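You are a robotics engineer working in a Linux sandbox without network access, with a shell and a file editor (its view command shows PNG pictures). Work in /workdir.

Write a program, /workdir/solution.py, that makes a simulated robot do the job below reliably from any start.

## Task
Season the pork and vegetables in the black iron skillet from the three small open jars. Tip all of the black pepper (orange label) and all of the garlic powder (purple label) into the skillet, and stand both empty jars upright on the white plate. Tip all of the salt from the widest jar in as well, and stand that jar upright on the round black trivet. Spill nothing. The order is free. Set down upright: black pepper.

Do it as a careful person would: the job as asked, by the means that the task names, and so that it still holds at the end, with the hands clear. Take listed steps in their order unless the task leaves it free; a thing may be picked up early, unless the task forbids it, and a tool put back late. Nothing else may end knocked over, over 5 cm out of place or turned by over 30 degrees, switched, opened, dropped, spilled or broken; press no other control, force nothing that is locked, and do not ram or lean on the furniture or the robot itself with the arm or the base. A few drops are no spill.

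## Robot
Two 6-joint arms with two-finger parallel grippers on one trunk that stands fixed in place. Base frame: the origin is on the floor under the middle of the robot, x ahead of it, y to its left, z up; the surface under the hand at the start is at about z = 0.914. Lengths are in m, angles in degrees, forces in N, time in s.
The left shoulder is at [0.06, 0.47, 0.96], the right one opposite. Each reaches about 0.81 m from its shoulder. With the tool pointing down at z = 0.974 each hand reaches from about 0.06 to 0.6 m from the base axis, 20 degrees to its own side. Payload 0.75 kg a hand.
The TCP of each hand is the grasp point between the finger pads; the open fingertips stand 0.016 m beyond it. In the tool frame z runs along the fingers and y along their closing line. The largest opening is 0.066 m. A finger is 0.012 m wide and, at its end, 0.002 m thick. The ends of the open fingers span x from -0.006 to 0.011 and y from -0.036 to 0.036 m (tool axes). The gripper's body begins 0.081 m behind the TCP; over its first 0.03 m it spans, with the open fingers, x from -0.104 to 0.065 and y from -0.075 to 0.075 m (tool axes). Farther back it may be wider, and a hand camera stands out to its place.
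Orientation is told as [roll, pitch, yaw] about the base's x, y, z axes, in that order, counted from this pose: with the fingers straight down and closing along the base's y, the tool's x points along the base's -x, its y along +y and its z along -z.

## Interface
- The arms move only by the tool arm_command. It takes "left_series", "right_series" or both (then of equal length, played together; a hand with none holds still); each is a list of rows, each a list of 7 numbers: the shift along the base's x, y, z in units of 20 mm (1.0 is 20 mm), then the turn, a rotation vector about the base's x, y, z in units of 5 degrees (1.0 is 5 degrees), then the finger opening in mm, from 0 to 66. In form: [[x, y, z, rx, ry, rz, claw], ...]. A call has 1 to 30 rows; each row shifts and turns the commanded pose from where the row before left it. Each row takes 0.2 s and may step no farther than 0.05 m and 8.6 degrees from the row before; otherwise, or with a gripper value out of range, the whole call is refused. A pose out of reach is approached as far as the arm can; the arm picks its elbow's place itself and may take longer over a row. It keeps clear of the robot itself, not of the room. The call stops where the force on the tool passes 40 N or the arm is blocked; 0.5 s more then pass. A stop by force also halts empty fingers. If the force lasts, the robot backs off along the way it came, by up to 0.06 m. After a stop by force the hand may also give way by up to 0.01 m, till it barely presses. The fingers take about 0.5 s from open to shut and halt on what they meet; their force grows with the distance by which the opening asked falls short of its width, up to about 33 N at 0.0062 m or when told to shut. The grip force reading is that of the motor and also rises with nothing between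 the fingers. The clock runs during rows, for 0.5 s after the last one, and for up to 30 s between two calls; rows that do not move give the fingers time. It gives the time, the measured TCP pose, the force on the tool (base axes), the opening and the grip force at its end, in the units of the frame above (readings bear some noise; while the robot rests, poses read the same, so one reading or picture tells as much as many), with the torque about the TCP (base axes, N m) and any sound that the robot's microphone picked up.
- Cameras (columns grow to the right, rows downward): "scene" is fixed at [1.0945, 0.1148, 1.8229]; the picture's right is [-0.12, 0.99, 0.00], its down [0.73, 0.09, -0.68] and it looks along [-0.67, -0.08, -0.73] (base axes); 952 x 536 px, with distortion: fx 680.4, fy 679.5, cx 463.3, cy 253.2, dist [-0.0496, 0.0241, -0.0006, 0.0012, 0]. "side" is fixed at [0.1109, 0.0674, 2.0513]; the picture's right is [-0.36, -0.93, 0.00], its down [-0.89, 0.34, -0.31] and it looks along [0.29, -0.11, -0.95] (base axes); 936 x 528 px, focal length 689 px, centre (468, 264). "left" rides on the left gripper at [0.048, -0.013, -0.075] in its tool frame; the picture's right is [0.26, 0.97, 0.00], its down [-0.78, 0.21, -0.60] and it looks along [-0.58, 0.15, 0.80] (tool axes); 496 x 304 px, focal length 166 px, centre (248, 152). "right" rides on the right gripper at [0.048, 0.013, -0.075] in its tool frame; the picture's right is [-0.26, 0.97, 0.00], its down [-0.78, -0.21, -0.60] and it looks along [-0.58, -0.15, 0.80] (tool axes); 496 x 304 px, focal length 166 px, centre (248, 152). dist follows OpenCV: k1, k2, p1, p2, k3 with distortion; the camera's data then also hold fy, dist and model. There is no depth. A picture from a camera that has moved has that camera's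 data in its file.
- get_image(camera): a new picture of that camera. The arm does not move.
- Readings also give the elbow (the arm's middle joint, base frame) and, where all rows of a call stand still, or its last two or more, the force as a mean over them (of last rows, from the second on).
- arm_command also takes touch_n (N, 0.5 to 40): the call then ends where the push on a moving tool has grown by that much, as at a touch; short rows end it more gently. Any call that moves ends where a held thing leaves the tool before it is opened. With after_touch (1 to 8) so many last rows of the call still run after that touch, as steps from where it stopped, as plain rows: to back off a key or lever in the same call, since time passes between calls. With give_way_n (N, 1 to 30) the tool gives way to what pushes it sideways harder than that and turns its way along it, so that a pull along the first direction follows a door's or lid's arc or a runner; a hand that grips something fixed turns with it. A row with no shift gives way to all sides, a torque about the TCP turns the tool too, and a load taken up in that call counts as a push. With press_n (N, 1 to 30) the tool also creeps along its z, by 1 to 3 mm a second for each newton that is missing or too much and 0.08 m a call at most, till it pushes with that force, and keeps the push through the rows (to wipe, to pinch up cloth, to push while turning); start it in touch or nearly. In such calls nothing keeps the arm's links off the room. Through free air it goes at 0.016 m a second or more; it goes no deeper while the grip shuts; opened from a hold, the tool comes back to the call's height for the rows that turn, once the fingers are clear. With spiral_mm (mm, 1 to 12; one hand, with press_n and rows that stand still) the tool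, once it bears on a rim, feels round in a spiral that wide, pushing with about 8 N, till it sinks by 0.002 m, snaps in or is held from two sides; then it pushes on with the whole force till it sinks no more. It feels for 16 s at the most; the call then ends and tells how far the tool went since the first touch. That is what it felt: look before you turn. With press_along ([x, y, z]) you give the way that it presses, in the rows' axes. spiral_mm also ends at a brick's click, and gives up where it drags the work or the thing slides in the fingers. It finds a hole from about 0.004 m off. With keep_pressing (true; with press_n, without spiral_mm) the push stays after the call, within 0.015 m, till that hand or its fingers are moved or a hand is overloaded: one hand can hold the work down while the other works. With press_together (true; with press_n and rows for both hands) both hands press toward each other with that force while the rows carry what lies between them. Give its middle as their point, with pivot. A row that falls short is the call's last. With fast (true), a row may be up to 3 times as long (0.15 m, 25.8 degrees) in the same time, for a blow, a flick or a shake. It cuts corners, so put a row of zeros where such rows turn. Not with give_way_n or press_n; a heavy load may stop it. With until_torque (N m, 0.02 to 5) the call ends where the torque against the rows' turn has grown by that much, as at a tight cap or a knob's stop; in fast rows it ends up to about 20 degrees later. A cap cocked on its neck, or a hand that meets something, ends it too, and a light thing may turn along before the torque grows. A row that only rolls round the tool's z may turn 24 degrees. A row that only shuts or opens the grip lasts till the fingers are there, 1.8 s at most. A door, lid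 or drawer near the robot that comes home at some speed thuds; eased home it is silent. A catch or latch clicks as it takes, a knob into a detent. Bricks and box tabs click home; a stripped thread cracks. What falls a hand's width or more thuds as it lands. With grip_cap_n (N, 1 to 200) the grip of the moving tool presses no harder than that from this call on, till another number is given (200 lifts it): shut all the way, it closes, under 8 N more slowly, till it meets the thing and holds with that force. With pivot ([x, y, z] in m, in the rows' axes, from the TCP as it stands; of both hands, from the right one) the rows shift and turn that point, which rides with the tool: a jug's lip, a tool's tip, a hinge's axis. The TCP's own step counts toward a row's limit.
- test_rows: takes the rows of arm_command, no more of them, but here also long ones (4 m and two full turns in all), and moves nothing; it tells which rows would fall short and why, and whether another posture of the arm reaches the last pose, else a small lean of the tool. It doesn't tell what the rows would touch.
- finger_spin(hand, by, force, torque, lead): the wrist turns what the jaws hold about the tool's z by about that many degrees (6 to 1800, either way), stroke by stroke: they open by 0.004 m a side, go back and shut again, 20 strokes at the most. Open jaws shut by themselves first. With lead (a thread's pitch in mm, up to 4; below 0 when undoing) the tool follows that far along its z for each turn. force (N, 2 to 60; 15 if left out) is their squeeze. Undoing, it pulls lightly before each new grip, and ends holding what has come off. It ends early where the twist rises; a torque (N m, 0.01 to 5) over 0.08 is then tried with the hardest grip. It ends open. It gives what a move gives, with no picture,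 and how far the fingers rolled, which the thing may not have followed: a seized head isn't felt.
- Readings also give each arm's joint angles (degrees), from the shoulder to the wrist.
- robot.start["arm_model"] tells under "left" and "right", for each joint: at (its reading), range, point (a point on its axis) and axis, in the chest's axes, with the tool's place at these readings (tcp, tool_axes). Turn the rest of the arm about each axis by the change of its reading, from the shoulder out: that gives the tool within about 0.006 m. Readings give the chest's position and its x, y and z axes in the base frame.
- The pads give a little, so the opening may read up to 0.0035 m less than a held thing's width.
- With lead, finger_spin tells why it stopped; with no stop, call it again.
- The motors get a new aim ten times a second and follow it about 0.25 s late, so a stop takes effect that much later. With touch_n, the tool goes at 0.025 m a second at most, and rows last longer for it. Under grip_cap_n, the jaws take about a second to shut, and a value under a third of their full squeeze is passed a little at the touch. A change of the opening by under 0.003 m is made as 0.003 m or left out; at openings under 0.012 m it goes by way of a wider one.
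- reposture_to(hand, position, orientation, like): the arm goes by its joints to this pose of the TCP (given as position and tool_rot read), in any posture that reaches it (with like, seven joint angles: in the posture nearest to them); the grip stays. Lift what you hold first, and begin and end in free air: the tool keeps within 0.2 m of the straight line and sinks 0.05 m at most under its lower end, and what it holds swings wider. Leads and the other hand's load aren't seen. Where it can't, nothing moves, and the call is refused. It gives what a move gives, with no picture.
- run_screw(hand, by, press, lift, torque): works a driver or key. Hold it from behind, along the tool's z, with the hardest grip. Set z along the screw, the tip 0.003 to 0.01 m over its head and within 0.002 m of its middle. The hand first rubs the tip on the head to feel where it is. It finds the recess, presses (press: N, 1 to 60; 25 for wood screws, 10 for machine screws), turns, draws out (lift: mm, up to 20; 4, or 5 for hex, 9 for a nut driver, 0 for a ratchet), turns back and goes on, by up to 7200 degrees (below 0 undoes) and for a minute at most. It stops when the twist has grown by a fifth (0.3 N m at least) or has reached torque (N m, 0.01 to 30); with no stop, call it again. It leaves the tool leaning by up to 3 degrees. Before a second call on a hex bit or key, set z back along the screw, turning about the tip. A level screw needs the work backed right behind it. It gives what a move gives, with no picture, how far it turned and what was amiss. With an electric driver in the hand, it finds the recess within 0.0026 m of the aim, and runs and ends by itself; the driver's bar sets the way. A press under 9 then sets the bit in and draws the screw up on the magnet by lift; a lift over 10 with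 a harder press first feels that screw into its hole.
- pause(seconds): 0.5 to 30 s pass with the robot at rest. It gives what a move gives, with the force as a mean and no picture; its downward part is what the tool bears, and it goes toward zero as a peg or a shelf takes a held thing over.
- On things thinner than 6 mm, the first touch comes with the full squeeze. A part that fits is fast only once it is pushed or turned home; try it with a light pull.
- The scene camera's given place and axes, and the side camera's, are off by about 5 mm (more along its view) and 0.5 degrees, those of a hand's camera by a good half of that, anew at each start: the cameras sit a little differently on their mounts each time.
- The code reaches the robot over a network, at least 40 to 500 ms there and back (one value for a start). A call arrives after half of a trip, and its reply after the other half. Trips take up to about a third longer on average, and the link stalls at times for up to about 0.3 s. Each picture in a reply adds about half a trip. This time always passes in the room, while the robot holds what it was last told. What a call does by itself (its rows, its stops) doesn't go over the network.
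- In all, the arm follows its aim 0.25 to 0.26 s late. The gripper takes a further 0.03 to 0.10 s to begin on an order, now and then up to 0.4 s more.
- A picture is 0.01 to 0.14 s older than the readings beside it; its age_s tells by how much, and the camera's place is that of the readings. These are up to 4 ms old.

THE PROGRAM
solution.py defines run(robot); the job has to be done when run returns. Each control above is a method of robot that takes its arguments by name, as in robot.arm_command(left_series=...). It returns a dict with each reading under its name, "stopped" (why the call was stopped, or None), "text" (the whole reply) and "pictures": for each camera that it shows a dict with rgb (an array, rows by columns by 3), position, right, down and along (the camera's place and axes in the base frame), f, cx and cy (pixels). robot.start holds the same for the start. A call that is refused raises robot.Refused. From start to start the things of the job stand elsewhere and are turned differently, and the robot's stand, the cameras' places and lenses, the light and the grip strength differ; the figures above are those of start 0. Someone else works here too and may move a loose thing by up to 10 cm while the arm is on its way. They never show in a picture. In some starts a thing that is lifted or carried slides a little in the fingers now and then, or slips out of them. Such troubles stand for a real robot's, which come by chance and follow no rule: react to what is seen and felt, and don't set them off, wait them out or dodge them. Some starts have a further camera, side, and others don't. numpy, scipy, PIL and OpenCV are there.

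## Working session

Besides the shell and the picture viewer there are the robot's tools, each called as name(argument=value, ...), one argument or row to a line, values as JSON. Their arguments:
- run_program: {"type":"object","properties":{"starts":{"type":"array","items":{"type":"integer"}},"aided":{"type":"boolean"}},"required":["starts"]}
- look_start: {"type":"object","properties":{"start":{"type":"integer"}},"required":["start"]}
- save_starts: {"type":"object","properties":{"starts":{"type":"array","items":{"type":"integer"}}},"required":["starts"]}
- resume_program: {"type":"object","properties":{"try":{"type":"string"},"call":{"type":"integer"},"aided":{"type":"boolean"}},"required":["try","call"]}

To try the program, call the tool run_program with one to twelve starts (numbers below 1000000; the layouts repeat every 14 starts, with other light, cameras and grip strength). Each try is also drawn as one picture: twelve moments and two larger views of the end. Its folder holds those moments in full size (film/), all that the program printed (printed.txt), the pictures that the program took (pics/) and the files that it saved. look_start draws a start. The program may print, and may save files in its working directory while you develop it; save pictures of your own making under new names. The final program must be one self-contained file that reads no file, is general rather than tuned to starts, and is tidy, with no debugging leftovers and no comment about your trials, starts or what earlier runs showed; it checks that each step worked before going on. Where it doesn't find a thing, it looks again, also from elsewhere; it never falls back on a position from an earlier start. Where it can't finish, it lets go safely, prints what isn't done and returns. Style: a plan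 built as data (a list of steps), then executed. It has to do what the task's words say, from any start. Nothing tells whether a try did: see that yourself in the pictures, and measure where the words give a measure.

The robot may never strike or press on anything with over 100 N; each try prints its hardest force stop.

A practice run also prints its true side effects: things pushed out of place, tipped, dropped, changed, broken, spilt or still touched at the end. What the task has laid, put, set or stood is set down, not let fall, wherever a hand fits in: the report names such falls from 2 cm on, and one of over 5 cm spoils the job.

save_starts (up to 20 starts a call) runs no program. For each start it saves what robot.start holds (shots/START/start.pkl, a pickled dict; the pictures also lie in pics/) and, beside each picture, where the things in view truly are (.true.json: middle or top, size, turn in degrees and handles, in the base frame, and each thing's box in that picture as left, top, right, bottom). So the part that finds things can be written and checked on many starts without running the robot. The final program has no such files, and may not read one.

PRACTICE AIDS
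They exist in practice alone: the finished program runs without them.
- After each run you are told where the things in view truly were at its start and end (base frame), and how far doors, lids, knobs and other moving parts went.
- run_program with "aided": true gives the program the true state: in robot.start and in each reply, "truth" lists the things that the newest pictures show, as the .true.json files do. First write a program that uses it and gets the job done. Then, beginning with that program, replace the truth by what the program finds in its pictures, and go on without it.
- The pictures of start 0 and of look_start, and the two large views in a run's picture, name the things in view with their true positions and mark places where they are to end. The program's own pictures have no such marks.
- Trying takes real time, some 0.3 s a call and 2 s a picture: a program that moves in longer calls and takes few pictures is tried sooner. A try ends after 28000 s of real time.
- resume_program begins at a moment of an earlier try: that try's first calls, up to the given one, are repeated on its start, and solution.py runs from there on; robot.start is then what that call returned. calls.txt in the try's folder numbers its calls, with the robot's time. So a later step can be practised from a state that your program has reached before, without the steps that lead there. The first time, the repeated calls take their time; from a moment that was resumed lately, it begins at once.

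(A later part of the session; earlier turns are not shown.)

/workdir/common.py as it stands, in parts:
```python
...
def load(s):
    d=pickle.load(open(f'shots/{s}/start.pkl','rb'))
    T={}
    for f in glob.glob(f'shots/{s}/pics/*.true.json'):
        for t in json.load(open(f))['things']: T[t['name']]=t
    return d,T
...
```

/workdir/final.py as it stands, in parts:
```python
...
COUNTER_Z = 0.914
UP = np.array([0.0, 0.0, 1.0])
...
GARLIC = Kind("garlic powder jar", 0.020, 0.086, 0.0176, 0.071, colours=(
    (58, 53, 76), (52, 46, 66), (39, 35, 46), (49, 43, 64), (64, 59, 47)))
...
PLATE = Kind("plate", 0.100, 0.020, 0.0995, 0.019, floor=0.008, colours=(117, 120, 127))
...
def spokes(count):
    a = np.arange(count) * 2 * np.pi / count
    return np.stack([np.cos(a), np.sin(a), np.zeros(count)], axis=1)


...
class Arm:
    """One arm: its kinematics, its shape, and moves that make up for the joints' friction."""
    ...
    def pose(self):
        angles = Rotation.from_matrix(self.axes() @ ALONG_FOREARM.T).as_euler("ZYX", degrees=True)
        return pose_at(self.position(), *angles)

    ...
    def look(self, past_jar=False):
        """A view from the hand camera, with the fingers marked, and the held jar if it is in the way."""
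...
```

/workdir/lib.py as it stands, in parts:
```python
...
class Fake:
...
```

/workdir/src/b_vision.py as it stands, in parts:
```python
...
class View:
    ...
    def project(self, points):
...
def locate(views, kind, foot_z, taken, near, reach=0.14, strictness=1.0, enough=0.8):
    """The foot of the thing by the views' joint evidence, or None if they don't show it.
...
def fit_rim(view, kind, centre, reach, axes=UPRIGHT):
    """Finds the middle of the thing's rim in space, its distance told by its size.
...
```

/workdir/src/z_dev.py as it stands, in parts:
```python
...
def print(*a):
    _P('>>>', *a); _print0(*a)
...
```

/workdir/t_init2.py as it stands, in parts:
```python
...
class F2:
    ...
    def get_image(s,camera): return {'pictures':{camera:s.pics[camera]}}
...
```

run_program(
  starts=[300,301,302,303,304,305,306,307,308,309],
)

```text
start 300: the program ran to its end; ended at 349 s after 217 calls; force stops 0; side effects: none; picture: runs/033_start300/film.png
truly, at the start (base frame, m): coarse salt jar middle [0.536, -0.202, 0.954], turned 53.0 degrees; iron skillet middle [0.623, 0.0, 0.945], turned 0.0 degrees; trivet middle [0.528, -0.363, 0.923], turned 102.0 degrees; garlic powder jar middle [0.643, 0.247, 0.957], turned -13.0 degrees; side plate middle [0.487, 0.318, 0.924], turned 76.0 degrees; black pepper jar middle [0.647, 0.357, 0.957], turned -105.0 degrees; oven mode dial middle [0.367, -0.63, 0.812], turned to 0.0 degrees (shut 0.0, open 270.0); rice glass middle [0.54, -0.75, 0.96], turned -90.0 degrees
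truly, at the end (base frame, m): coarse salt jar middle [0.53, -0.369, 0.972], turned 30.0 degrees; iron skillet middle [0.623, 0.0, 0.945], turned 0.0 degrees; trivet middle [0.528, -0.363, 0.923], turned 102.0 degrees; garlic powder jar middle [0.51, 0.283, 0.963], turned -38.0 degrees; side plate middle [0.487, 0.318, 0.924], turned 76.0 degrees; black pepper jar middle [0.457, 0.336, 0.963], turned -105.0 degrees; oven mode dial middle [0.367, -0.63, 0.812], turned to 0.0 degrees (shut 0.0, open 270.0); rice glass middle [0.54, -0.75, 0.96], turned -90.0 degrees
truly, parts that move: oven mode dial turns from 0 (shut) to 270 (open) degrees: 0 at the start, 0 to 0 on the way, 0 at the end; top drawer slides from 0 (shut) to 475 (open) mm: 0 at the start, 0 to 0 on the way, 0 at the end; rear left burner knob turns from 0 (shut) to 150 (open) degrees: 0 at the start, 0 to 0 on the way, 0 at the end; front left burner knob turns from 0 (shut) to 150 (open) degrees: 0 at the start, 0 to 0 on the way, 0 at the end; pepper mill crank turns from 0 (shut) to 360 (open) degrees: 0 at the start, 0 to 0 on the way, 0 at the end
All three jars are emptied and stand in place.

start 301: the program ran to its end; ended at 408 s after 248 calls; force stops 1, the hardest at 40 N; side effects: none; picture: runs/033_start301/film.png
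truly, at the start (base frame, m): coarse salt jar middle [0.618, -0.225, 0.954], turned 152.0 degrees; iron skillet middle [0.623, 0.0, 0.945], turned 0.0 degrees; trivet middle [0.513, -0.377, 0.923], turned 176.0 degrees; garlic powder jar middle [0.662, 0.185, 0.957], turned 161.0 degrees; side plate middle [0.5, 0.29, 0.924], turned -82.0 degrees; black pepper jar middle [0.655, 0.422, 0.957], turned -147.0 degrees; oven mode dial middle [0.367, -0.63, 0.812], turned to 0.0 degrees (shut 0.0, open 270.0); rice glass middle [0.54, -0.75, 0.96], turned -90.0 degrees
truly, at the end (base frame, m): coarse salt jar middle [0.511, -0.377, 0.972], turned 136.0 degrees; iron skillet middle [0.623, 0.0, 0.945], turned 0.0 degrees; trivet middle [0.513, -0.377, 0.923], turned 176.0 degrees; garlic powder jar middle [0.53, 0.27, 0.963], turned 177.0 degrees; side plate middle [0.5, 0.29, 0.924], turned -82.0 degrees; black pepper jar middle [0.474, 0.31, 0.963], turned -159.0 degrees; oven mode dial middle [0.367, -0.63, 0.812], turned to 0.0 degrees (shut 0.0, open 270.0); rice glass middle [0.54, -0.75, 0.96], turned -90.0 degrees
truly, parts that move: oven mode dial turns from 0 (shut) to 270 (open) degrees: 0 at the start, 0 to 0 on the way, 0 at the end; rear left burner knob turns from 0 (shut) to 150 (open) degrees: 0 at the start, 0 to 0 on the way, 0 at the end; top drawer slides from 0 (shut) to 475 (open) mm: 0 at the start, 0 to 0 on the way, 0 at the end; front left burner knob turns from 0 (shut) to 150 (open) degrees: 0 at the start, 0 to 0 on the way, 0 at the end; pepper mill crank turns from 0 (shut) to 360 (open) degrees: 0 at the start, 0 to 0 on the way, 0 at the end
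take, black pepper jar: the black pepper jar slipped out of the fingers
stand, salt jar: the right arm was stopped: stopped in row 4 (right hand): the force on the tool passed its limit at 40 N (the readings are from after the stop); the commanded pose is now the measured one
All three jars are emptied and stand in place.

start 302: the program ran to its end; ended at 359 s after 218 calls; force stops 0; side effects: none; picture: runs/033_start302/film.png
truly, at the start (base frame, m): coarse salt jar middle [0.537, -0.173, 0.954], turned 85.0 degrees; iron skillet middle [0.573, 0.0, 0.945], turned 0.0 degrees; trivet middle [0.464, -0.366, 0.923], turned 89.0 degrees; garlic powder jar middle [0.611, 0.202, 0.957], turned -140.0 degrees; side plate middle [0.444, 0.307, 0.924], turned -78.0 degrees; black pepper jar middle [0.6, 0.289, 0.957], turned -165.0 degrees; oven mode dial middle [0.317, -0.63, 0.812], turned to 0.0 degrees (shut 0.0, open 270.0); rice glass middle [0.49, -0.75, 0.96], turned -90.0 degrees; rear left burner knob middle [0.669, -0.493, 0.925], turned to 0.0 degrees (shut 0.0, open 150.0)
truly, at the end (base frame, m): coarse salt jar middle [0.463, -0.373, 0.972], turned 42.0 degrees; iron skillet middle [0.573, 0.0, 0.945], turned 0.0 degrees; trivet middle [0.464, -0.366, 0.923], turned 89.0 degrees; garlic powder jar middle [0.419, 0.308, 0.963], turned -139.0 degrees; side plate middle [0.444, 0.307, 0.924], turned -78.0 degrees; black pepper jar middle [0.487, 0.311, 0.963], turned -168.0 degrees; oven mode dial middle [0.317, -0.63, 0.812], turned to 0.0 degrees (shut 0.0, open 270.0); rice glass middle [0.49, -0.75, 0.96], turned -90.0 degrees; rear left burner knob middle [0.669, -0.493, 0.925], turned to 0.0 degrees (shut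 0.0, open 150.0); front left burner knob middle [0.669, -0.593, 0.925], turned to 0.0 degrees (shut 0.0, open 150.0)
truly, parts that move: oven mode dial turns from 0 (shut) to 270 (open) degrees: 0 at the start, 0 to 0 on the way, 0 at the end; rear left burner knob turns from 0 (shut) to 150 (open) degrees: 0 at the start, 0 to 0 on the way, 0 at the end; top drawer slides from 0 (shut) to 475 (open) mm: 0 at the start, 0 to 0 on the way, 0 at the end; pepper mill crank turns from 0 (shut) to 360 (open) degrees: 0 at the start, 0 to 0 on the way, 0 at the end; front left burner knob turns from 0 (shut) to 150 (open) degrees: 0 at the start, 0 to 0 on the way, 0 at the end
All three jars are emptied and stand in place.

start 303: the program ran to its end; ended at 323 s after 211 calls; force stops 0; side effects: none; picture: runs/033_start303/film.png
truly, at the start (base frame, m): coarse salt jar middle [0.651, -0.256, 0.954], turned -2.0 degrees; iron skillet middle [0.623, 0.0, 0.945], turned 0.0 degrees; trivet middle [0.488, -0.291, 0.923], turned 81.0 degrees; garlic powder jar middle [0.657, 0.188, 0.957], turned 132.0 degrees; side plate middle [0.492, 0.27, 0.924], turned 4.0 degrees; black pepper jar middle [0.658, 0.434, 0.957], turned 23.0 degrees; oven mode dial middle [0.367, -0.63, 0.812], turned to 0.0 degrees (shut 0.0, open 270.0); carrot slice middle [0.51, 0.0, 0.925], turned -90.0 degrees; rice glass middle [0.54, -0.75, 0.96], turned -90.0 degrees; smoked pork chunk middle [0.559, 0.047, 0.928], turned -90.0 degrees; smoked pork chunk middle [0.521, -0.051, 0.928], turned -90.0 degrees
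truly, at the end (base frame, m): coarse salt jar middle [0.491, -0.29, 0.972], turned -24.0 degrees; iron skillet middle [0.623, 0.0, 0.945], turned 0.0 degrees; trivet middle [0.488, -0.291, 0.923], turned 81.0 degrees; garlic powder jar middle [0.519, 0.243, 0.963], turned 130.0 degrees; side plate middle [0.492, 0.27, 0.924], turned 4.0 degrees; black pepper jar middle [0.465, 0.293, 0.963], turned -4.0 degrees; oven mode dial middle [0.367, -0.63, 0.812], turned to 0.0 degrees (shut 0.0, open 270.0); rice glass middle [0.54, -0.75, 0.96], turned -90.0 degrees
truly, parts that move: oven mode dial turns from 0 (shut) to 270 (open) degrees: 0 at the start, 0 to 0 on the way, 0 at the end; top drawer slides from 0 (shut) to 475 (open) mm: 0 at the start, 0 to 0 on the way, 0 at the end; rear left burner knob turns from 0 (shut) to 150 (open) degrees: 0 at the start, 0 to 0 on the way, 0 at the end; pepper mill crank turns from 0 (shut) to 360 (open) degrees: 0 at the start, 0 to 0 on the way, 0 at the end; front left burner knob turns from 0 (shut) to 150 (open) degrees: 0 at the start, 0 to 0 on the way, 0 at the end
All three jars are emptied and stand in place.

start 304: the program ran to its end; ended at 322 s after 210 calls; force stops 0; side effects: none; picture: runs/033_start304/film.png
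truly, at the start (base frame, m): coarse salt jar middle [0.606, -0.249, 0.954], turned -20.0 degrees; iron skillet middle [0.573, 0.05, 0.945], turned 0.0 degrees; trivet middle [0.447, -0.254, 0.923], turned -178.0 degrees; garlic powder jar middle [0.608, 0.293, 0.957], turned 133.0 degrees; side plate middle [0.45, 0.368, 0.924], turned 101.0 degrees; black pepper jar middle [0.613, 0.404, 0.957], turned -18.0 degrees; oven mode dial middle [0.317, -0.58, 0.812], turned to 0.0 degrees (shut 0.0, open 270.0); rice glass middle [0.49, -0.7, 0.96], turned -90.0 degrees; carrot slice middle [0.46, 0.05, 0.925], turned -90.0 degrees; smoked pork chunk middle [0.509, 0.097, 0.928], turned -90.0 degrees; smoked pork chunk middle [0.471, -0.001, 0.928], turned -90.0 degrees; onion piece middle [0.521, -0.004, 0.925], turned -83.0 degrees; rear left burner knob middle [0.669, -0.443, 0.925], turned to 0.0 degrees (shut 0.0, open 150.0); onion sliver middle [0.561, 0.069, 0.923], turned -90.0 degrees; onion piece middle [0.539, 0.004, 0.922], turned -90.0 degrees; front left burner knob middle [0.669, -0.543, 0.925], turned to 0.0 degrees (shut 0.0, open 150.0)
truly, at the end (base frame, m): coarse salt jar middle [0.448, -0.255, 0.972], turned -20.0 degrees; iron skillet middle [0.573, 0.05, 0.945], turned 0.0 degrees; trivet middle [0.447, -0.254, 0.923], turned -178.0 degrees; garlic powder jar middle [0.418, 0.373, 0.963], turned 135.0 degrees; side plate middle [0.45, 0.368, 0.924], turned 101.0 degrees; black pepper jar middle [0.484, 0.391, 0.963], turned -7.0 degrees; oven mode dial middle [0.317, -0.58, 0.812], turned to 0.0 degrees (shut 0.0, open 270.0); rice glass middle [0.49, -0.7, 0.96], turned -90.0 degrees; carrot slice middle [0.46, 0.05, 0.925], turned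 -90.0 degrees; smoked pork chunk middle [0.509, 0.097, 0.928], turned -90.0 degrees; rear left burner knob middle [0.669, -0.443, 0.925], turned to 0.0 degrees (shut 0.0, open 150.0); front left burner knob middle [0.669, -0.543, 0.925], turned to 0.0 degrees (shut 0.0, open 150.0)
truly, parts that move: oven mode dial turns from 0 (shut) to 270 (open) degrees: 0 at the start, 0 to 0 on the way, 0 at the end; rear left burner knob turns from 0 (shut) to 150 (open) degrees: 0 at the start, 0 to 0 on the way, 0 at the end; front left burner knob turns from 0 (shut) to 150 (open) degrees: 0 at the start, 0 to 0 on the way, 0 at the end; top drawer slides from 0 (shut) to 475 (open) mm: 0 at the start, 0 to 0 on the way, 0 at the end; pepper mill crank turns from 0 (shut) to 360 (open) degrees: 0 at the start, 0 to 0 on the way, 0 at the end
All three jars are emptied and stand in place.

start 305: the program ran to its end; ended at 329 s after 205 calls; force stops 0; side effects: none; picture: runs/033_start305/film.png
truly, at the start (base frame, m): coarse salt jar middle [0.61, -0.337, 0.954], turned 168.0 degrees; iron skillet middle [0.573, -0.05, 0.945], turned 0.0 degrees; trivet middle [0.419, -0.326, 0.923], turned -1.0 degrees; garlic powder jar middle [0.599, 0.145, 0.957], turned -132.0 degrees; side plate middle [0.427, 0.237, 0.924], turned 90.0 degrees; black pepper jar middle [0.592, 0.291, 0.957], turned 3.0 degrees; oven mode dial middle [0.317, -0.68, 0.812], turned to 0.0 degrees (shut 0.0, open 270.0); rice glass middle [0.49, -0.8, 0.96], turned -90.0 degrees; rear left burner knob middle [0.669, -0.543, 0.925], turned to 0.0 degrees (shut 0.0, open 150.0)
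truly, at the end (base frame, m): coarse salt jar middle [0.42, -0.32, 0.972], turned 168.0 degrees; iron skillet middle [0.573, -0.05, 0.945], turned 0.0 degrees; trivet middle [0.419, -0.326, 0.923], turned -1.0 degrees; garlic powder jar middle [0.415, 0.262, 0.963], turned -128.0 degrees; side plate middle [0.427, 0.237, 0.924], turned 89.0 degrees; black pepper jar middle [0.447, 0.196, 0.963], turned -12.0 degrees; oven mode dial middle [0.317, -0.68, 0.812], turned to 0.0 degrees (shut 0.0, open 270.0); rice glass middle [0.49, -0.8, 0.96], turned -90.0 degrees; rear left burner knob middle [0.669, -0.543, 0.925], turned to 0.0 degrees (shut 0.0, open 150.0)
truly, parts that move: oven mode dial turns from 0 (shut) to 270 (open) degrees: 0 at the start, 0 to 0 on the way, 0 at the end; rear left burner knob turns from 0 (shut) to 150 (open) degrees: 0 at the start, 0 to 0 on the way, 0 at the end; top drawer slides from 0 (shut) to 475 (open) mm: 0 at the start, 0 to 0 on the way, 0 at the end; pepper mill crank turns from 0 (shut) to 360 (open) degrees: 0 at the start, 0 to 0 on the way, 0 at the end; front left burner knob turns from 0 (shut) to 150 (open) degrees: 0 at the start, 0 to 0 on the way, 0 at the end
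All three jars are emptied and stand in place.

start 306: the program ran to its end; ended at 353 s after 215 calls; force stops 0; side effects: none; picture: runs/033_start306/film.png
truly, at the start (base frame, m): coarse salt jar middle [0.613, -0.148, 0.954], turned 81.0 degrees; iron skillet middle [0.573, 0.05, 0.945], turned 0.0 degrees; trivet middle [0.429, -0.198, 0.923], turned 86.0 degrees; garlic powder jar middle [0.595, 0.268, 0.957], turned -108.0 degrees; side plate middle [0.428, 0.333, 0.924], turned -93.0 degrees; black pepper jar middle [0.594, 0.393, 0.957], turned -19.0 degrees; carrot slice middle [0.46, 0.05, 0.925], turned -90.0 degrees; oven mode dial middle [0.317, -0.58, 0.812], turned to 0.0 degrees (shut 0.0, open 270.0); smoked pork chunk middle [0.509, 0.097, 0.928], turned -90.0 degrees; rice glass middle [0.49, -0.7, 0.96], turned -90.0 degrees; smoked pork chunk middle [0.471, -0.001, 0.928], turned -90.0 degrees; onion sliver middle [0.561, 0.069, 0.923], turned -90.0 degrees; onion piece middle [0.521, -0.004, 0.925], turned -83.0 degrees; onion piece middle [0.539, 0.004, 0.922], turned -90.0 degrees; rear left burner knob middle [0.669, -0.443, 0.925], turned to 0.0 degrees (shut 0.0, open 150.0); front left burner knob middle [0.669, -0.543, 0.925], turned to 0.0 degrees (shut 0.0, open 150.0)
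truly, at the end (base frame, m): coarse salt jar middle [0.427, -0.2, 0.972], turned 80.0 degrees; iron skillet middle [0.573, 0.05, 0.945], turned 0.0 degrees; trivet middle [0.429, -0.198, 0.923], turned 86.0 degrees; garlic powder jar middle [0.448, 0.3, 0.963], turned -111.0 degrees; side plate middle [0.428, 0.333, 0.924], turned -93.0 degrees; black pepper jar middle [0.413, 0.362, 0.963], turned -27.0 degrees; oven mode dial middle [0.317, -0.58, 0.812], turned to 0.0 degrees (shut 0.0, open 270.0); rice glass middle [0.49, -0.7, 0.96], turned -90.0 degrees; carrot slice middle [0.46, 0.05, 0.925], turned -90.0 degrees; smoked pork chunk middle [0.509, 0.097, 0.928], turned -90.0 degrees; rear left burner knob middle [0.669, -0.443, 0.925], turned to 0.0 degrees (shut 0.0, open 150.0); smoked pork chunk middle [0.471, -0.001, 0.928], turned -90.0 degrees; front left burner knob middle [0.669, -0.543, 0.925], turned to 0.0 degrees (shut 0.0, open 150.0)
truly, parts that move: oven mode dial turns from 0 (shut) to 270 (open) degrees: 0 at the start, 0 to 0 on the way, 0 at the end; rear left burner knob turns from 0 (shut) to 150 (open) degrees: 0 at the start, 0 to 0 on the way, 0 at the end; front left burner knob turns from 0 (shut) to 150 (open) degrees: 0 at the start, 0 to 0 on the way, 0 at the end; top drawer slides from 0 (shut) to 475 (open) mm: 0 at the start, 0 to 0 on the way, 0 at the end; pepper mill crank turns from 0 (shut) to 360 (open) degrees: 0 at the start, 0 to 0 on the way, 0 at the end
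All three jars are emptied and stand in place.

start 307: the program ran to its end; ended at 313 s after 208 calls; force stops 0; side effects: none; picture: runs/033_start307/film.png
truly, at the start (base frame, m): coarse salt jar middle [0.513, -0.271, 0.954], turned 162.0 degrees; iron skillet middle [0.473, -0.05, 0.945], turned 0.0 degrees; trivet middle [0.335, -0.312, 0.923], turned 71.0 degrees; garlic powder jar middle [0.511, 0.224, 0.957], turned 148.0 degrees; side plate middle [0.351, 0.266, 0.924], turned 96.0 degrees; black pepper jar middle [0.512, 0.391, 0.957], turned 93.0 degrees; rear left burner knob middle [0.569, -0.543, 0.925], turned to 0.0 degrees (shut 0.0, open 150.0); front left burner knob middle [0.569, -0.643, 0.925], turned to 0.0 degrees (shut 0.0, open 150.0); rice glass middle [0.39, -0.8, 0.96], turned -90.0 degrees; oven mode dial middle [0.217, -0.68, 0.812], turned to 0.0 degrees (shut 0.0, open 270.0); coarse salt cap middle [0.62, -0.33, 0.922], turned -90.0 degrees; pepper mill crank middle [0.715, -0.394, 1.047], turned to 0.0 degrees (shut 0.0, open 360.0); smoked pork chunk middle [0.371, -0.101, 0.928], turned -90.0 degrees; top drawer middle [0.478, -0.299, 0.784], slid to 0.0 (shut 0.0, open 0.475); pot holder middle [0.653, 0.333, 0.917], its own corners [[0.552, 0.425, 0.917], [0.56, 0.238, 0.917], [0.747, 0.244, 0.917], [0.74, 0.431, 0.917]], 100% lying open
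truly, at the end (base frame, m): coarse salt jar middle [0.342, -0.307, 0.972], turned 153.0 degrees; iron skillet middle [0.473, -0.05, 0.945], turned 0.0 degrees; trivet middle [0.335, -0.312, 0.923], turned 71.0 degrees; garlic powder jar middle [0.388, 0.258, 0.963], turned 147.0 degrees; side plate middle [0.351, 0.266, 0.924], turned 96.0 degrees; black pepper jar middle [0.322, 0.278, 0.963], turned 75.0 degrees; rear left burner knob middle [0.569, -0.543, 0.925], turned to 0.0 degrees (shut 0.0, open 150.0); front left burner knob middle [0.569, -0.643, 0.925], turned to 0.0 degrees (shut 0.0, open 150.0); rice glass middle [0.39, -0.8, 0.96], turned -90.0 degrees; oven mode dial middle [0.217, -0.68, 0.812], turned to 0.0 degrees (shut 0.0, open 270.0); coarse salt cap middle [0.62, -0.33, 0.922], turned -90.0 degrees; pepper mill crank middle [0.715, -0.394, 1.047], turned to 0.0 degrees (shut 0.0, open 360.0); smoked pork chunk middle [0.371, -0.101, 0.928], turned -90.0 degrees; pot holder middle [0.653, 0.333, 0.917], its own corners [[0.552, 0.425, 0.917], [0.56, 0.238, 0.917], [0.747, 0.244, 0.917], [0.74, 0.431, 0.917]], 100% lying open; top drawer middle [0.478, -0.299, 0.784], slid to 0.0 (shut 0.0, open 0.475); onion piece middle [0.419, -0.105, 0.924], turned -83.0 degrees
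truly, parts that move: rear left burner knob turns from 0 (shut) to 150 (open) degrees: 0 at the start, 0 to 0 on the way, 0 at the end; front left burner knob turns from 0 (shut) to 150 (open) degrees: 0 at the start, 0 to 0 on the way, 0 at the end; oven mode dial turns from 0 (shut) to 270 (open) degrees: 0 at the start, 0 to 0 on the way, 0 at the end; pepper mill crank turns from 0 (shut) to 360 (open) degrees: 0 at the start, 0 to 0 on the way, 0 at the end; top drawer slides from 0 (shut) to 475 (open) mm: 0 at the start, 0 to 0 on the way, 0 at the end
All three jars are emptied and stand in place.

start 308: the program ran to its end; ended at 298 s after 202 calls; force stops 0; side effects: none; picture: runs/033_start308/film.png
truly, at the start (base frame, m): coarse salt jar middle [0.543, -0.256, 0.954], turned -42.0 degrees; iron skillet middle [0.523, 0.0, 0.945], turned 0.0 degrees; trivet middle [0.377, -0.278, 0.923], turned 102.0 degrees; garlic powder jar middle [0.481, 0.166, 0.957], turned -177.0 degrees; side plate middle [0.389, 0.339, 0.924], turned -99.0 degrees; black pepper jar middle [0.557, 0.309, 0.957], turned -144.0 degrees; rice glass middle [0.44, -0.75, 0.96], turned -90.0 degrees; oven mode dial middle [0.267, -0.63, 0.812], turned to 0.0 degrees (shut 0.0, open 270.0); rear left burner knob middle [0.619, -0.493, 0.925], turned to 0.0 degrees (shut 0.0, open 150.0); front left burner knob middle [0.619, -0.593, 0.925], turned to 0.0 degrees (shut 0.0, open 150.0)
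truly, at the end (base frame, m): coarse salt jar middle [0.386, -0.258, 0.972], turned -53.0 degrees; iron skillet middle [0.523, 0.0, 0.945], turned 0.0 degrees; trivet middle [0.377, -0.278, 0.923], turned 102.0 degrees; garlic powder jar middle [0.409, 0.302, 0.963], turned -144.0 degrees; side plate middle [0.389, 0.339, 0.924], turned -99.0 degrees; black pepper jar middle [0.363, 0.353, 0.963], turned -147.0 degrees; rice glass middle [0.44, -0.75, 0.96], turned -90.0 degrees; oven mode dial middle [0.267, -0.63, 0.812], turned to 0.0 degrees (shut 0.0, open 270.0); rear left burner knob middle [0.619, -0.493, 0.925], turned to 0.0 degrees (shut 0.0, open 150.0); front left burner knob middle [0.619, -0.593, 0.925], turned to 0.0 degrees (shut 0.0, open 150.0)
truly, parts that move: oven mode dial turns from 0 (shut) to 270 (open) degrees: 0 at the start, 0 to 0 on the way, 0 at the end; rear left burner knob turns from 0 (shut) to 150 (open) degrees: 0 at the start, 0 to 0 on the way, 0 at the end; front left burner knob turns from 0 (shut) to 150 (open) degrees: 0 at the start, 0 to 0 on the way, 0 at the end; top drawer slides from 0 (shut) to 475 (open) mm: 0 at the start, 0 to 0 on the way, 0 at the end; pepper mill crank turns from 0 (shut) to 360 (open) degrees: 0 at the start, 0 to 0 on the way, 0 at the end
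All three jars are emptied and stand in place.

start 309: the program ran to its end; ended at 486 s after 296 calls; force stops 0; side effects: none; picture: runs/033_start309/film.png
truly, at the start (base frame, m): coarse salt jar middle [0.706, -0.247, 0.954], turned 25.0 degrees; iron skillet middle [0.673, 0.05, 0.945], turned 0.0 degrees; trivet middle [0.545, -0.298, 0.923], turned -97.0 degrees; garlic powder jar middle [0.698, 0.223, 0.957], turned -155.0 degrees; side plate middle [0.547, 0.311, 0.924], turned -4.0 degrees; black pepper jar middle [0.694, 0.401, 0.957], turned 158.0 degrees; oven mode dial middle [0.417, -0.58, 0.812], turned to 0.0 degrees (shut 0.0, open 270.0); rice glass middle [0.59, -0.7, 0.96], turned -90.0 degrees
truly, at the end (base frame, m): coarse salt jar middle [0.55, -0.301, 0.972], turned 21.0 degrees; iron skillet middle [0.673, 0.05, 0.945], turned 0.0 degrees; trivet middle [0.545, -0.299, 0.923], turned -97.0 degrees; garlic powder jar middle [0.571, 0.282, 0.963], turned 35.0 degrees; side plate middle [0.547, 0.311, 0.924], turned -4.0 degrees; black pepper jar middle [0.537, 0.34, 0.963], turned 149.0 degrees; oven mode dial middle [0.417, -0.58, 0.812], turned to 0.0 degrees (shut 0.0, open 270.0); rice glass middle [0.59, -0.7, 0.96], turned -90.0 degrees
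truly, parts that move: oven mode dial turns from 0 (shut) to 270 (open) degrees: 0 at the start, 0 to 0 on the way, 0 at the end; rear left burner knob turns from 0 (shut) to 150 (open) degrees: 0 at the start, 0 to 0 on the way, 0 at the end; front left burner knob turns from 0 (shut) to 150 (open) degrees: 0 at the start, 0 to 0 on the way, 0 at the end; pepper mill crank turns from 0 (shut) to 360 (open) degrees: 0 at the start, 0 to 0 on the way, 0 at the end; top drawer slides from 0 (shut) to 475 (open) mm: 0 at the start, 0 to 0 on the way, 0 at the end
stand, garlic powder jar: the hand camera does not see the garlic powder jar in its place
take, black pepper jar: the black pepper jar has slid in the fingers
All three jars are emptied and stand in place.
```

```bash
cd /workdir; awk '{printf "%s:%s:%s ", $1,$2,substr($4,1,1)}' runs/033_start309/calls.txt | cut -c1-1500; echo; ls runs/033_start309/pics | grep png | head -70 | tr '\n' ' '; ls runs/033_start309/film
```

```text
1:0.1:g 2:0.3:g 3:0.5:g 4:0.7:g 5:1.4:g 6:1.6:g 7:1.9:g 8:2.1:g 9:7.5:g 10:7.8:g 11:10.6:g 12:10.8:g 13:19.1:a 14:24.1:a 15:24.2:g 16:24.5:g 17:26.4:g 18:31.1:a 19:31.2:g 20:33.0:a 21:33.9:a 22:34.0:g 23:36.7:a 24:37.5:a 25:37.6:g 26:38.9:a 27:39.8:a 28:41.2:a 29:44.4:a 30:44.5:g 31:44.8:g 32:45.0:g 33:49.1:a 34:49.2:g 35:49.4:g 36:50.6:g 37:54.7:a 38:59.9:a 39:62.5:p 40:69.1:a 41:69.9:a 42:70.0:g 43:70.2:g 44:79.3:a 45:79.4:g 46:79.6:g 47:81.4:g 48:86.1:a 49:86.2:g 50:86.4:g 51:88.3:g 52:88.5:g 53:88.9:g 54:90.4:a 55:91.9:a 56:92.8:a 57:94.0:a 58:95.4:a 59:96.4:a 60:97.6:a 61:98.7:a 62:99.8:a 63:100.8:a 64:102.0:a 65:104.2:a 66:105.2:a 67:106.6:a 68:109.0:a 69:109.1:g 70:111.6:a 71:118.2:a 72:122.4:a 73:122.5:g 74:122.8:g 75:144.2:a 76:146.2:a 77:146.3:g 78:147.7:a 79:147.8:g 80:150.4:a 81:150.5:g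 82:151.8:a 83:152.6:a 84:154.0:a 85:160.7:a 86:163.9:a 87:164.0:g 88:164.2:g 89:164.5:g 90:169.0:a 91:169.1:g 92:169.3:g 93:170.5:g 94:175.6:a 95:175.7:g 96:175.9:g 97:177.2:g 98:177.5:g 99:177.8:g 100:179.7:a 101:180.6:a 102:181.7:a 103:182.7:a 104:183.8:a 105:184.6:a 106:185.4:a 107:186.2:a 108:187.0:a 109:188.0:a 110:189.0:a 111:190.1:a 112:191.8:a 113:192.8:a 114:194.3:a 115:196.7:a 116:196.8:g 117:199.6:a 118:199.7:g 119:199.9:g 120:205.4:a 121:205.5:g 122:205.7:g 123:206.9:g 124:210.8:a 125:210.9:g 126:212.5:a 127:213.3:a 128:213.4:g 129:216.0:a 130:216.8:a 131:216.9:g 132:218.1:a 133:219.1:a 134:220.2:a 135:221.2:a 136:221.3:g 137:222.6:a 138:223.4:a 139:224.8:a 140:227.6:a 

000_left.png 000_right.png 000_scene.png 000_side.png 001_scene.png 002_side.png 003_scene.png 004_side.png 005_scene.png 006_side.png 007_scene.png 008_side.png 009_scene.png 010_side.png 011_scene.png 012_side.png 017_scene.png 018_side.png 019_left.png 022_left.png 025_left.png 029_left.png 035_left.png 036_scene.png 037_side.png 039_scene.png 040_side.png 041_left.png 050_scene.png 051_side.png 054_scene.png 055_side.png 056_left.png 059_scene.png 060_side.png 061_left.png 062_left.png 063_left.png 082_left.png 088_scene.png 089_side.png 093_left.png 095_left.png 097_left.png 105_left.png 106_scene.png 107_side.png 109_scene.png 110_side.png 111_left.png 113_scene.png 114_side.png 115_left.png 116_left.png 117_left.png 136_left.png 138_scene.png 139_side.png 141_scene.png 142_side.png 143_left.png 145_left.png 148_left.png 152_left.png 157_left.png 162_left.png 163_scene.png 164_side.png 177_scene.png 178_side.png 00_0s.png
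01_24s.png
02_60s.png
03_98s.png
04_164s.png
05_229s.png
06_331s.png
07_364s.png
08_412s.png
09_449s.png
10_484s.png
11_486s.png
```

View /workdir/runs/033_start309/film.png

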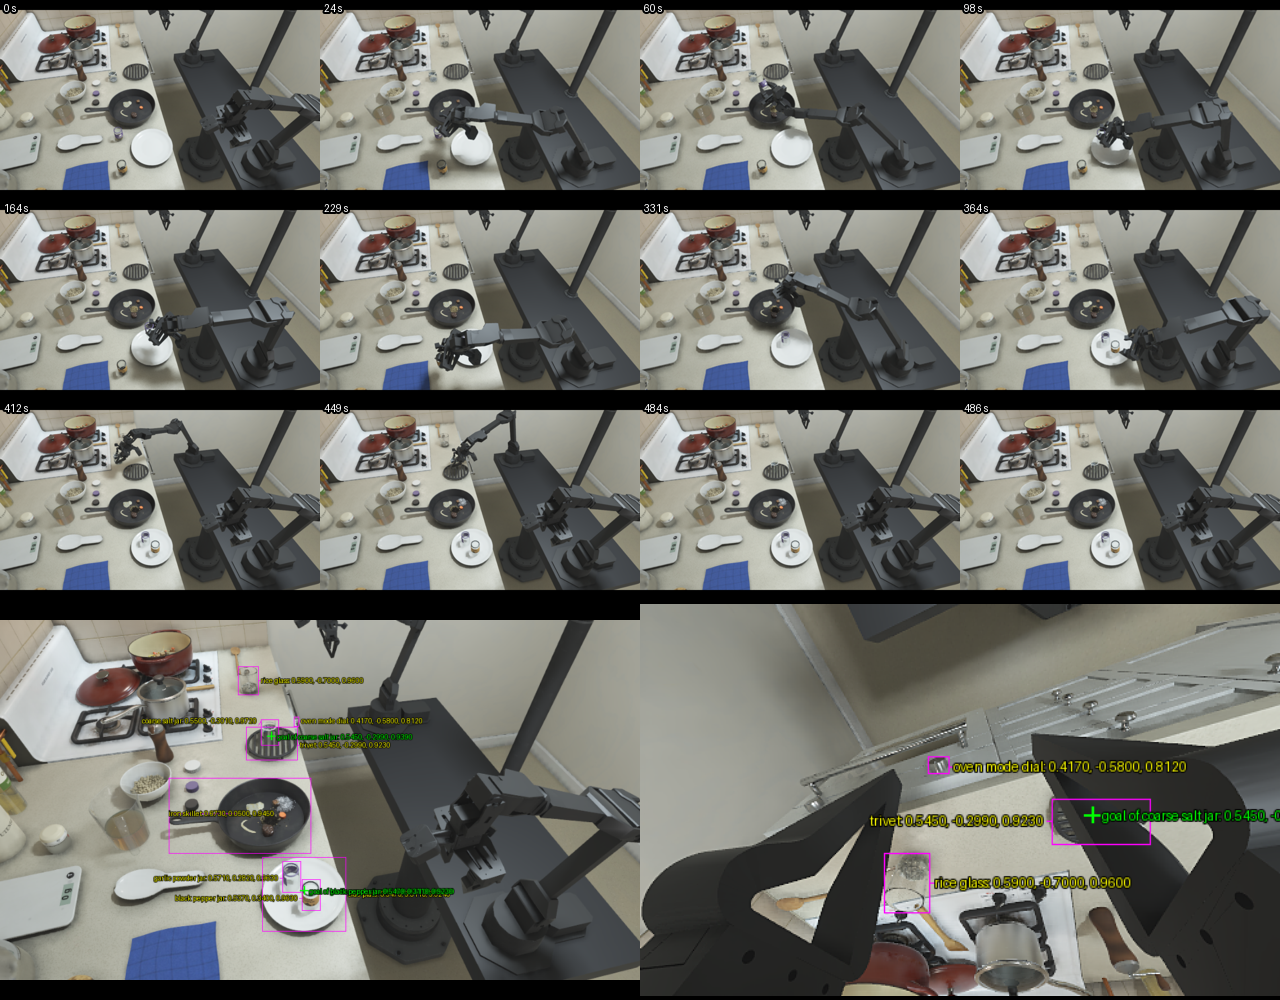

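```bash
cd /workdir && python3 - <<'E'
import cv2,numpy as np
P='runs/033_start309/pics/'
ims=[cv2.imread(P+n+'.png') for n in ('061_left','062_left','082_left','093_left','105_left','136_left')]
for i,n in enumerate(('061','062','082','093','105','136')): cv2.putText(ims[i],n,(5,20),0,0.7,(0,255,0),2)
a=np.vstack([np.hstack(ims[:3]),np.hstack(ims[3:])])
s=[cv2.resize(cv2.imread(P+n+'.png'),(744,420),interpolation=cv2.INTER_AREA) for n in ('088_scene','089_side')]
cv2.imwrite('v/a.png',np.vstack([a,np.hstack(s)]))
E
cat > probe.py <<'E'
def run(robot):
    r = robot.pause(seconds=0.5)
    h = 'left'
    print([r.get(h + k) for k in ('_position', '_tool_rot', '_width', '_contact_force')])
    r = robot.get_image(camera='left')
    print([(t['name'][:6], t['centre'], t.get('tilt'), t['yaw'], t.get('foot_top_z')) for t in r.get('truth', []) if t['name'] in ('garlic powder jar', 'side plate')])
E
```

```text
(no output)
```

View /workdir/v/a.png

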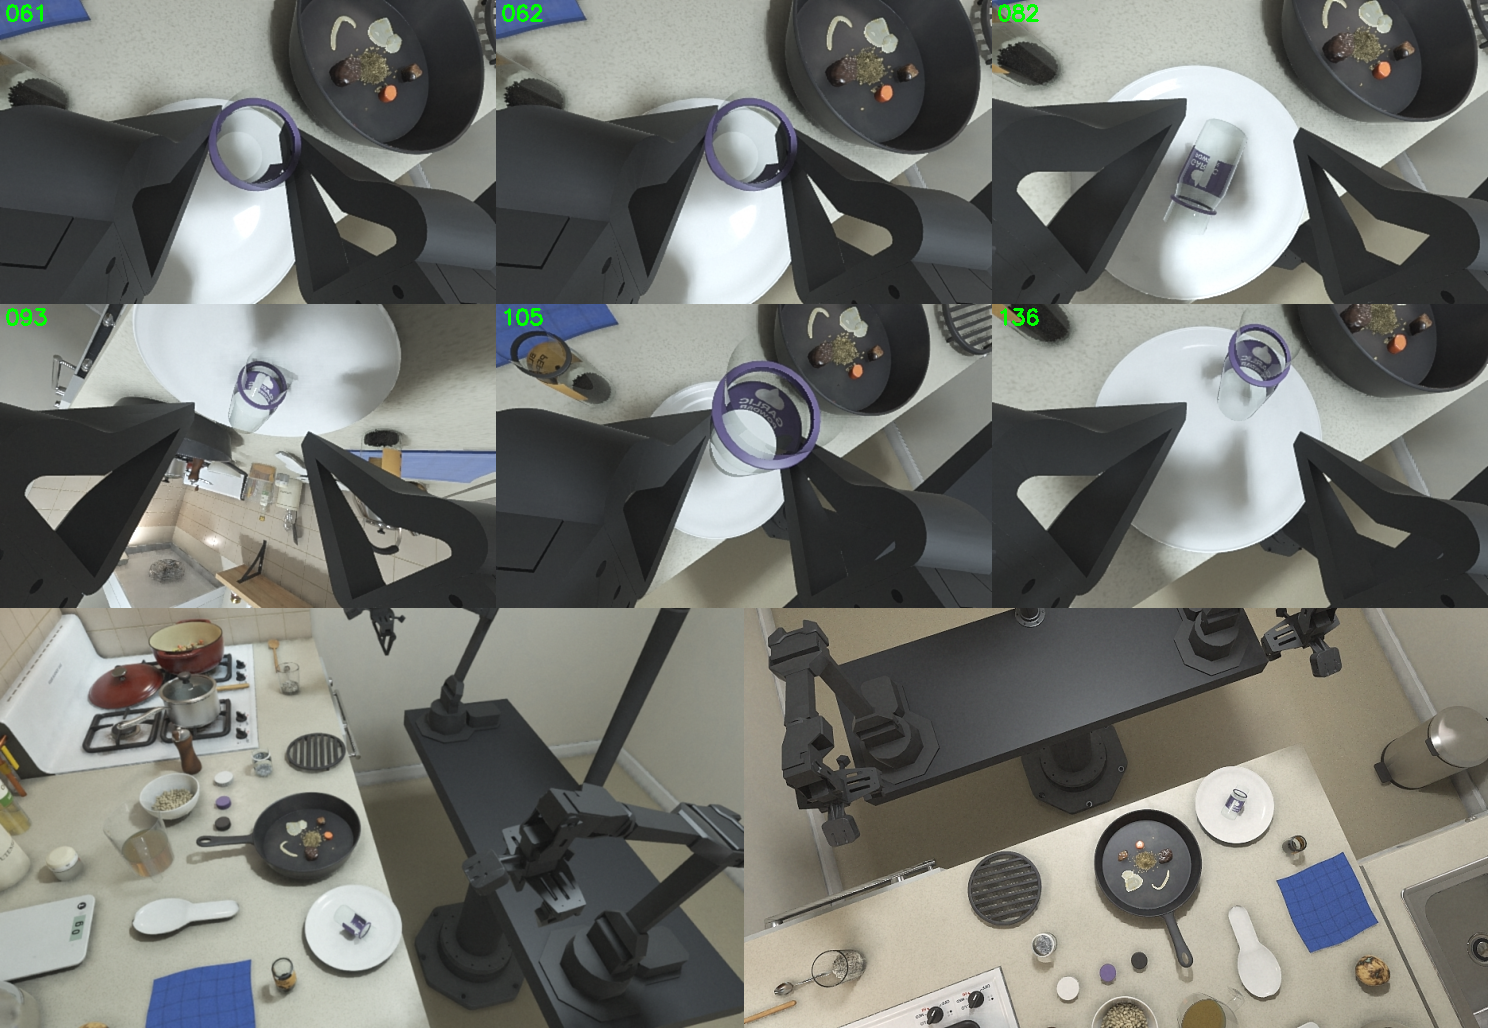

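```bash
cd /workdir && cp probe.py solution.py
```

```text
(no output)
```

resume_program(
  try="033_start309",
  call=64,
  aided=true,
)

```text
start 309: the program ran to its end; ended at 103 s after 2 calls; force stops 0; side effects: garlic jar is still touched; picture: runs/034_start309/film.png
truly, at the start (base frame, m): coarse salt jar middle [0.706, -0.247, 0.954], turned 25.0 degrees; iron skillet middle [0.673, 0.05, 0.945], turned 0.0 degrees; trivet middle [0.545, -0.298, 0.923], turned -97.0 degrees; garlic powder jar middle [0.698, 0.223, 0.957], turned -155.0 degrees; side plate middle [0.547, 0.311, 0.924], turned -4.0 degrees; black pepper jar middle [0.694, 0.401, 0.957], turned 158.0 degrees; oven mode dial middle [0.417, -0.58, 0.812], turned to 0.0 degrees (shut 0.0, open 270.0); rice glass middle [0.59, -0.7, 0.96], turned -90.0 degrees
truly, at the end (base frame, m): coarse salt jar middle [0.706, -0.247, 0.954], turned 25.0 degrees; iron skillet middle [0.673, 0.05, 0.945], turned 0.0 degrees; trivet middle [0.545, -0.298, 0.923], turned -97.0 degrees; garlic powder jar middle [0.589, 0.262, 0.963], turned -151.0 degrees; side plate middle [0.549, 0.309, 0.933], turned -4.0 degrees; black pepper jar middle [0.694, 0.401, 0.957], turned 158.0 degrees; smoked pork chunk middle [0.609, 0.097, 0.928], turned -90.0 degrees; onion sliver middle [0.661, 0.069, 0.923], turned -90.0 degrees; carrot slice middle [0.56, 0.05, 0.925], turned -90.0 degrees; smoked pork chunk middle [0.571, -0.001, 0.928], turned -90.0 degrees; onion piece middle [0.639, 0.004, 0.922], turned -90.0 degrees; onion piece middle [0.619, -0.004, 0.924], turned -84.0 degrees; pot holder middle [0.853, 0.433, 0.917], its own corners [[0.752, 0.525, 0.917], [0.76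, 0.338, 0.917], [0.947, 0.344, 0.917], [0.94, 0.531, 0.917]], 100% lying open; spoon rest middle [0.89, 0.21, 0.928], turned -2.0 degrees; oven mode dial middle [0.417, -0.58, 0.812], turned to 0.0 degrees (shut 0.0, open 270.0); black pepper cap middle [0.82, -0.05, 0.922], turned -90.0 degrees
truly, parts that move: oven mode dial turns from 0 (shut) to 270 (open) degrees: 0 at the start, 0 to 0 on the way, 0 at the end
[[0.5919, 0.2638, 0.9762], [-0.6, 46.9, 140.1], 0.0364, [0.5, 1.5, 15.1]]
[('garlic', [0.589, 0.262, 0.963], 2, -151.0, [0.919, 1.007]), ('side p', [0.549, 0.309, 0.933], 10, -4.0, [0.898, 0.967])]
```

resume_program(
  try="033_start309",
  call=67,
  aided=true,
)

```text
start 309: the program ran to its end; ended at 108 s after 2 calls; force stops 0; side effects: garlic jar tipped; picture: runs/035_start309/film.png
truly, at the start (base frame, m): coarse salt jar middle [0.706, -0.247, 0.954], turned 25.0 degrees; iron skillet middle [0.673, 0.05, 0.945], turned 0.0 degrees; trivet middle [0.545, -0.298, 0.923], turned -97.0 degrees; garlic powder jar middle [0.698, 0.223, 0.957], turned -155.0 degrees; side plate middle [0.547, 0.311, 0.924], turned -4.0 degrees; black pepper jar middle [0.694, 0.401, 0.957], turned 158.0 degrees; oven mode dial middle [0.417, -0.58, 0.812], turned to 0.0 degrees (shut 0.0, open 270.0); rice glass middle [0.59, -0.7, 0.96], turned -90.0 degrees
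truly, at the end (base frame, m): coarse salt jar middle [0.706, -0.247, 0.954], turned 25.0 degrees; iron skillet middle [0.673, 0.05, 0.945], turned 0.0 degrees; trivet middle [0.545, -0.298, 0.923], turned -97.0 degrees; garlic powder jar middle [0.544, 0.313, 0.94], turned -141.0 degrees; side plate middle [0.547, 0.311, 0.924], turned -4.0 degrees; black pepper jar middle [0.694, 0.401, 0.957], turned 158.0 degrees; smoked pork chunk middle [0.609, 0.097, 0.928], turned -90.0 degrees; onion sliver middle [0.661, 0.069, 0.923], turned -90.0 degrees; carrot slice middle [0.56, 0.05, 0.925], turned -90.0 degrees; smoked pork chunk middle [0.571, -0.001, 0.928], turned -90.0 degrees; onion piece middle [0.639, 0.004, 0.922], turned -90.0 degrees; onion piece middle [0.619, -0.004, 0.924], turned -84.0 degrees; pot holder middle [0.853, 0.433, 0.917], its own corners [[0.752, 0.525, 0.917], [0.76, 0.338, 0.917], [0.947, 0.344, 0.917], [0.94, 0.531, 0.917]], 100% lying open; spoon rest middle [0.89, 0.21, 0.928], turned -2.0 degrees; oven mode dial middle [0.417, -0.58, 0.812], turned to 0.0 degrees (shut 0.0, open 270.0); black pepper cap middle [0.82, -0.05, 0.922], turned -90.0 degrees
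truly, parts that move: oven mode dial turns from 0 (shut) to 270 (open) degrees: 0 at the start, 0 to 0 on the way, 0 at the end
[[0.5919, 0.2639, 0.9766], [-0.6, 46.9, 140.1], 0.066, [3.3, 0.1, 0.2]]
[('garlic', [0.544, 0.313, 0.94], 90, -141.0, [0.915, 0.965]), ('side p', [0.547, 0.311, 0.924], 0, -4.0, [0.914, 0.934])]
```

```bash
cd /workdir && cat > t_309.py <<'E'
from lib import *
def armview(run,n,side,width,jar=None,depth=0.036):
    p=json.load(open(f'runs/{run}/pics/{n}_{side}.json')); p['rgb']=cv2.imread(f'runs/{run}/pics/{n}_{side}.png')[...,::-1]
    s=1 if side=='left' else -1
    M=np.array([[0.26*s,0.97,0],[-0.78,0.21*s,-0.60],[-0.58,0.15*s,0.80]]); u,_,vt=np.linalg.svd(M); M=u@vt
    R=np.array([p['right'],p['down'],p['along']]).T@M
    pos=np.array(p['position'])-R@[0.048,-0.013*s,-0.075]
    d,T=load(0); f=Fake(d); a=Arm(f,side); f.rep={'pictures':{side:p}}
    a.reading={side+'_position':pos,side+'_tool_rot':Rotation.from_matrix(R*[-1,1,-1]).as_euler('xyz',degrees=True),side+'_width':width}
    if jar: a.jar=jar; a.jar_axis=R.T@UP; a.jar_foot=-depth*a.jar_axis
    return a
if __name__=='__main__':
    true=np.array([0.547,0.311,COUNTER_Z]); ims=[]
    a=armview('033_start309','056','left',0.0364,GARLIC,0.045); v=a.look(past_jar=True); print(a.pose())
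    foot=locate([v],PLATE,COUNTER_Z,{},true,enough=0.3); print('locate',(foot-true)*1000)
    rim,s=fit_rim(v,PLATE,foot+UP*PLATE.rim_height,(0.01,0.01,0.016)); mid=rim-UP*PLATE.rim_height; print('fit',(mid-true)*1000,s)
    def pict(v,fs):
        im=cv2.resize((v.rgb*(0.6+0.4*v.free[...,None])).astype(np.uint8)[...,::-1].copy(),None,fx=1.8,fy=1.8)
        for f_,c in fs:
            for q in (v.project(f_+UP*PLATE.rim_height+spokes(90)*PLATE.rim_radius)+0.5)*1.8: cv2.circle(im,tuple(int(x) for x in q),1,c,-1)
        return im
    ims.append(pict(v,[(true,(0,255,0)),(mid,(0,0,255))]))
    a=armview('033_start309','062','left',0.0364,GARLIC,0.045); v=a.look(past_jar=True); print(a.pose())
    rim,s=fit_rim(v,PLATE,mid+UP*PLATE.rim_height,(0.016,0.016,0.016)); m2=rim-UP*PLATE.rim_height; print('sight',(m2-true)*1000,s)
    ims.append(pict(v,[(true,(0,255,0)),(m2,(0,0,255))]))
    cv2.imwrite('v/a.png',np.hstack(ims))
E
python3 t_309.py; grep -h -A1 "stand/sight/look pic" runs/01[89]*/out.txt runs/023*/out.txt runs/032*/out.txt | grep "fit plate\|fit trivet" | sed 's/  */ /g' | cut -c6-80 | awk '{print}' | tail -42 | paste - - 
```

```text
[  0.466    0.3619   1.0733 -40.1827  44.2575 179.1855]
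locate [22. -6.  0.]
fit [11.2568  0.3792 11.2489] 0.7365267718279803
[   0.5797    0.2768    1.0144  -39.5599   44.0807 -179.9838]
sight [7.815  0.7128 5.5156] 0.2986609368097215
plate s0.61 shift [-1. -6.8 6.3] err [-1.4 7.6 2.3]	trivet s0.64 shift [-8.6 -3.7 -1. ] err [-4.6 -1.7 -1. ]
plate s0.23 shift [ -8.7 -16. 4. ] err [ -4.7 -38. 4. ]	plate s0.72 shift [-2.1 6.3 -1.7] err [-1. 4.6 2.3]
trivet s0.60 shift [ 2.4 -3.1 -5. ] err [ 3.3 -2.7 -4.2]	plate s0.66 shift [-2.1 1.1 -0.5] err [1. 0. 4.2]
plate s0.66 shift [ 8. -3.8 3.2] err [1.1 1.2 3.2]	trivet s0.73 shift [ -5.1 -5.5 -12.8] err [3.2 4.3 7.7]
plate s0.78 shift [-1.6 1.4 -3. ] err [5. 3.3 3.2]	plate s0.72 shift [ 0.9 1.7 -1.7] err [4.7 4. 6.3]
trivet s0.53 shift [ -1.4 -10.7 0.8] err [0.5 0.3 0.8]	plate s0.41 shift [-2.8 5. -4.8] err [3.8 1. 3.2]
trivet s0.69 shift [-2.7 -1.7 -4.8] err [0.8 4.3 5. ]	plate s0.69 shift [ 1.6 2.3 -0.8] err [-0.2 -1.9 0. ]
plate s0.71 shift [-1.1 -0.3 -1.5] err [-0. -0. 4.8]	trivet s0.76 shift [ 4.7 -3.3 1. ] err [ 1. 3.2 -3. ]
plate s0.65 shift [ -1.4 -11.4 3.2] err [-6.9 -4.8 1.5]	plate s0.58 shift [-3.1 -9.3 5. ] err [-4.4 0.2 1.7]
trivet s0.60 shift [-13.6 -12.5 -4. ] err [-2.6 -5.8 -4. ]	plate s0.77 shift [-5.9 1.9 -8.8] err [ 3. -4.6 2.3]
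plate s0.66 shift [-5.1 0.2 -9.7] err [ 2.7 -4. 5.3]	trivet s0.59 shift [-4.1 2. -0.8] err [ 5.6 -1.3 2.5]
plate s0.58 shift [ 2. -2.6 1.7] err [-5.2 -4.8 6.7]	plate s0.59 shift [-2.9 -2.3 -0.8] err [-6. 1.6 7.2]
trivet s0.78 shift [ 7.5 14.3 3.2] err [-3.4 -1.9 -5.7]	plate s0.49 shift [-2.2 -6.8 -0.8] err [-1.2 -4.1 1. ]
plate s0.46 shift [0.3 1. 1.7] err [-0.7 4. 2.5]	trivet s0.80 shift [-5. 4.6 -7.2] err [3.6 3.9 6.5]
plate s0.39 shift [-5.5 -2. 4.8] err [2.2 0.5 3.5]	plate s0.72 shift [-4.4 5.7 -1. ] err [-2. 4.2 3. ]
trivet s0.75 shift [-2.4 -2. 1.7] err [ 0.9 -1.6 3.2]	plate s0.58 shift [-3.8 -0. -4. ] err [3.2 3.1 1.7]
plate s0.70 shift [ 1.1 2. -1.7] err [4.6 4.1 6.3]	trivet s0.65 shift [-4.4 -3.1 0. ] err [ 6.6 -3.6 3. ]
plate s0.77 shift [0.3 1.7 1. ] err [-1.1 -2.7 2. ]	trivet s0.75 shift [ 6.3 -4.1 -0.8] err [ 2.2 2. -4. ]
plate s0.69 shift [0.8 0.4 1. ] err [-4.5 -3.1 5.7]	plate s0.72 shift [-1. -2.7 -1.7] err [-2.8 1.7 8. ]
trivet s0.78 shift [ 5.2 -4.2 0. ] err [-0.7 -1.7 -0.8]	plate s0.31 shift [-2.9 3.1 -1. ] err [ 2.9 6.5 -1. ]
plate s0.62 shift [-0.1 4.1 2.3] err [2. 5.8 4. ]	trivet s0.69 shift [-1.7 -2.5 0. ] err [ 1.2 -2. 2.3]
```

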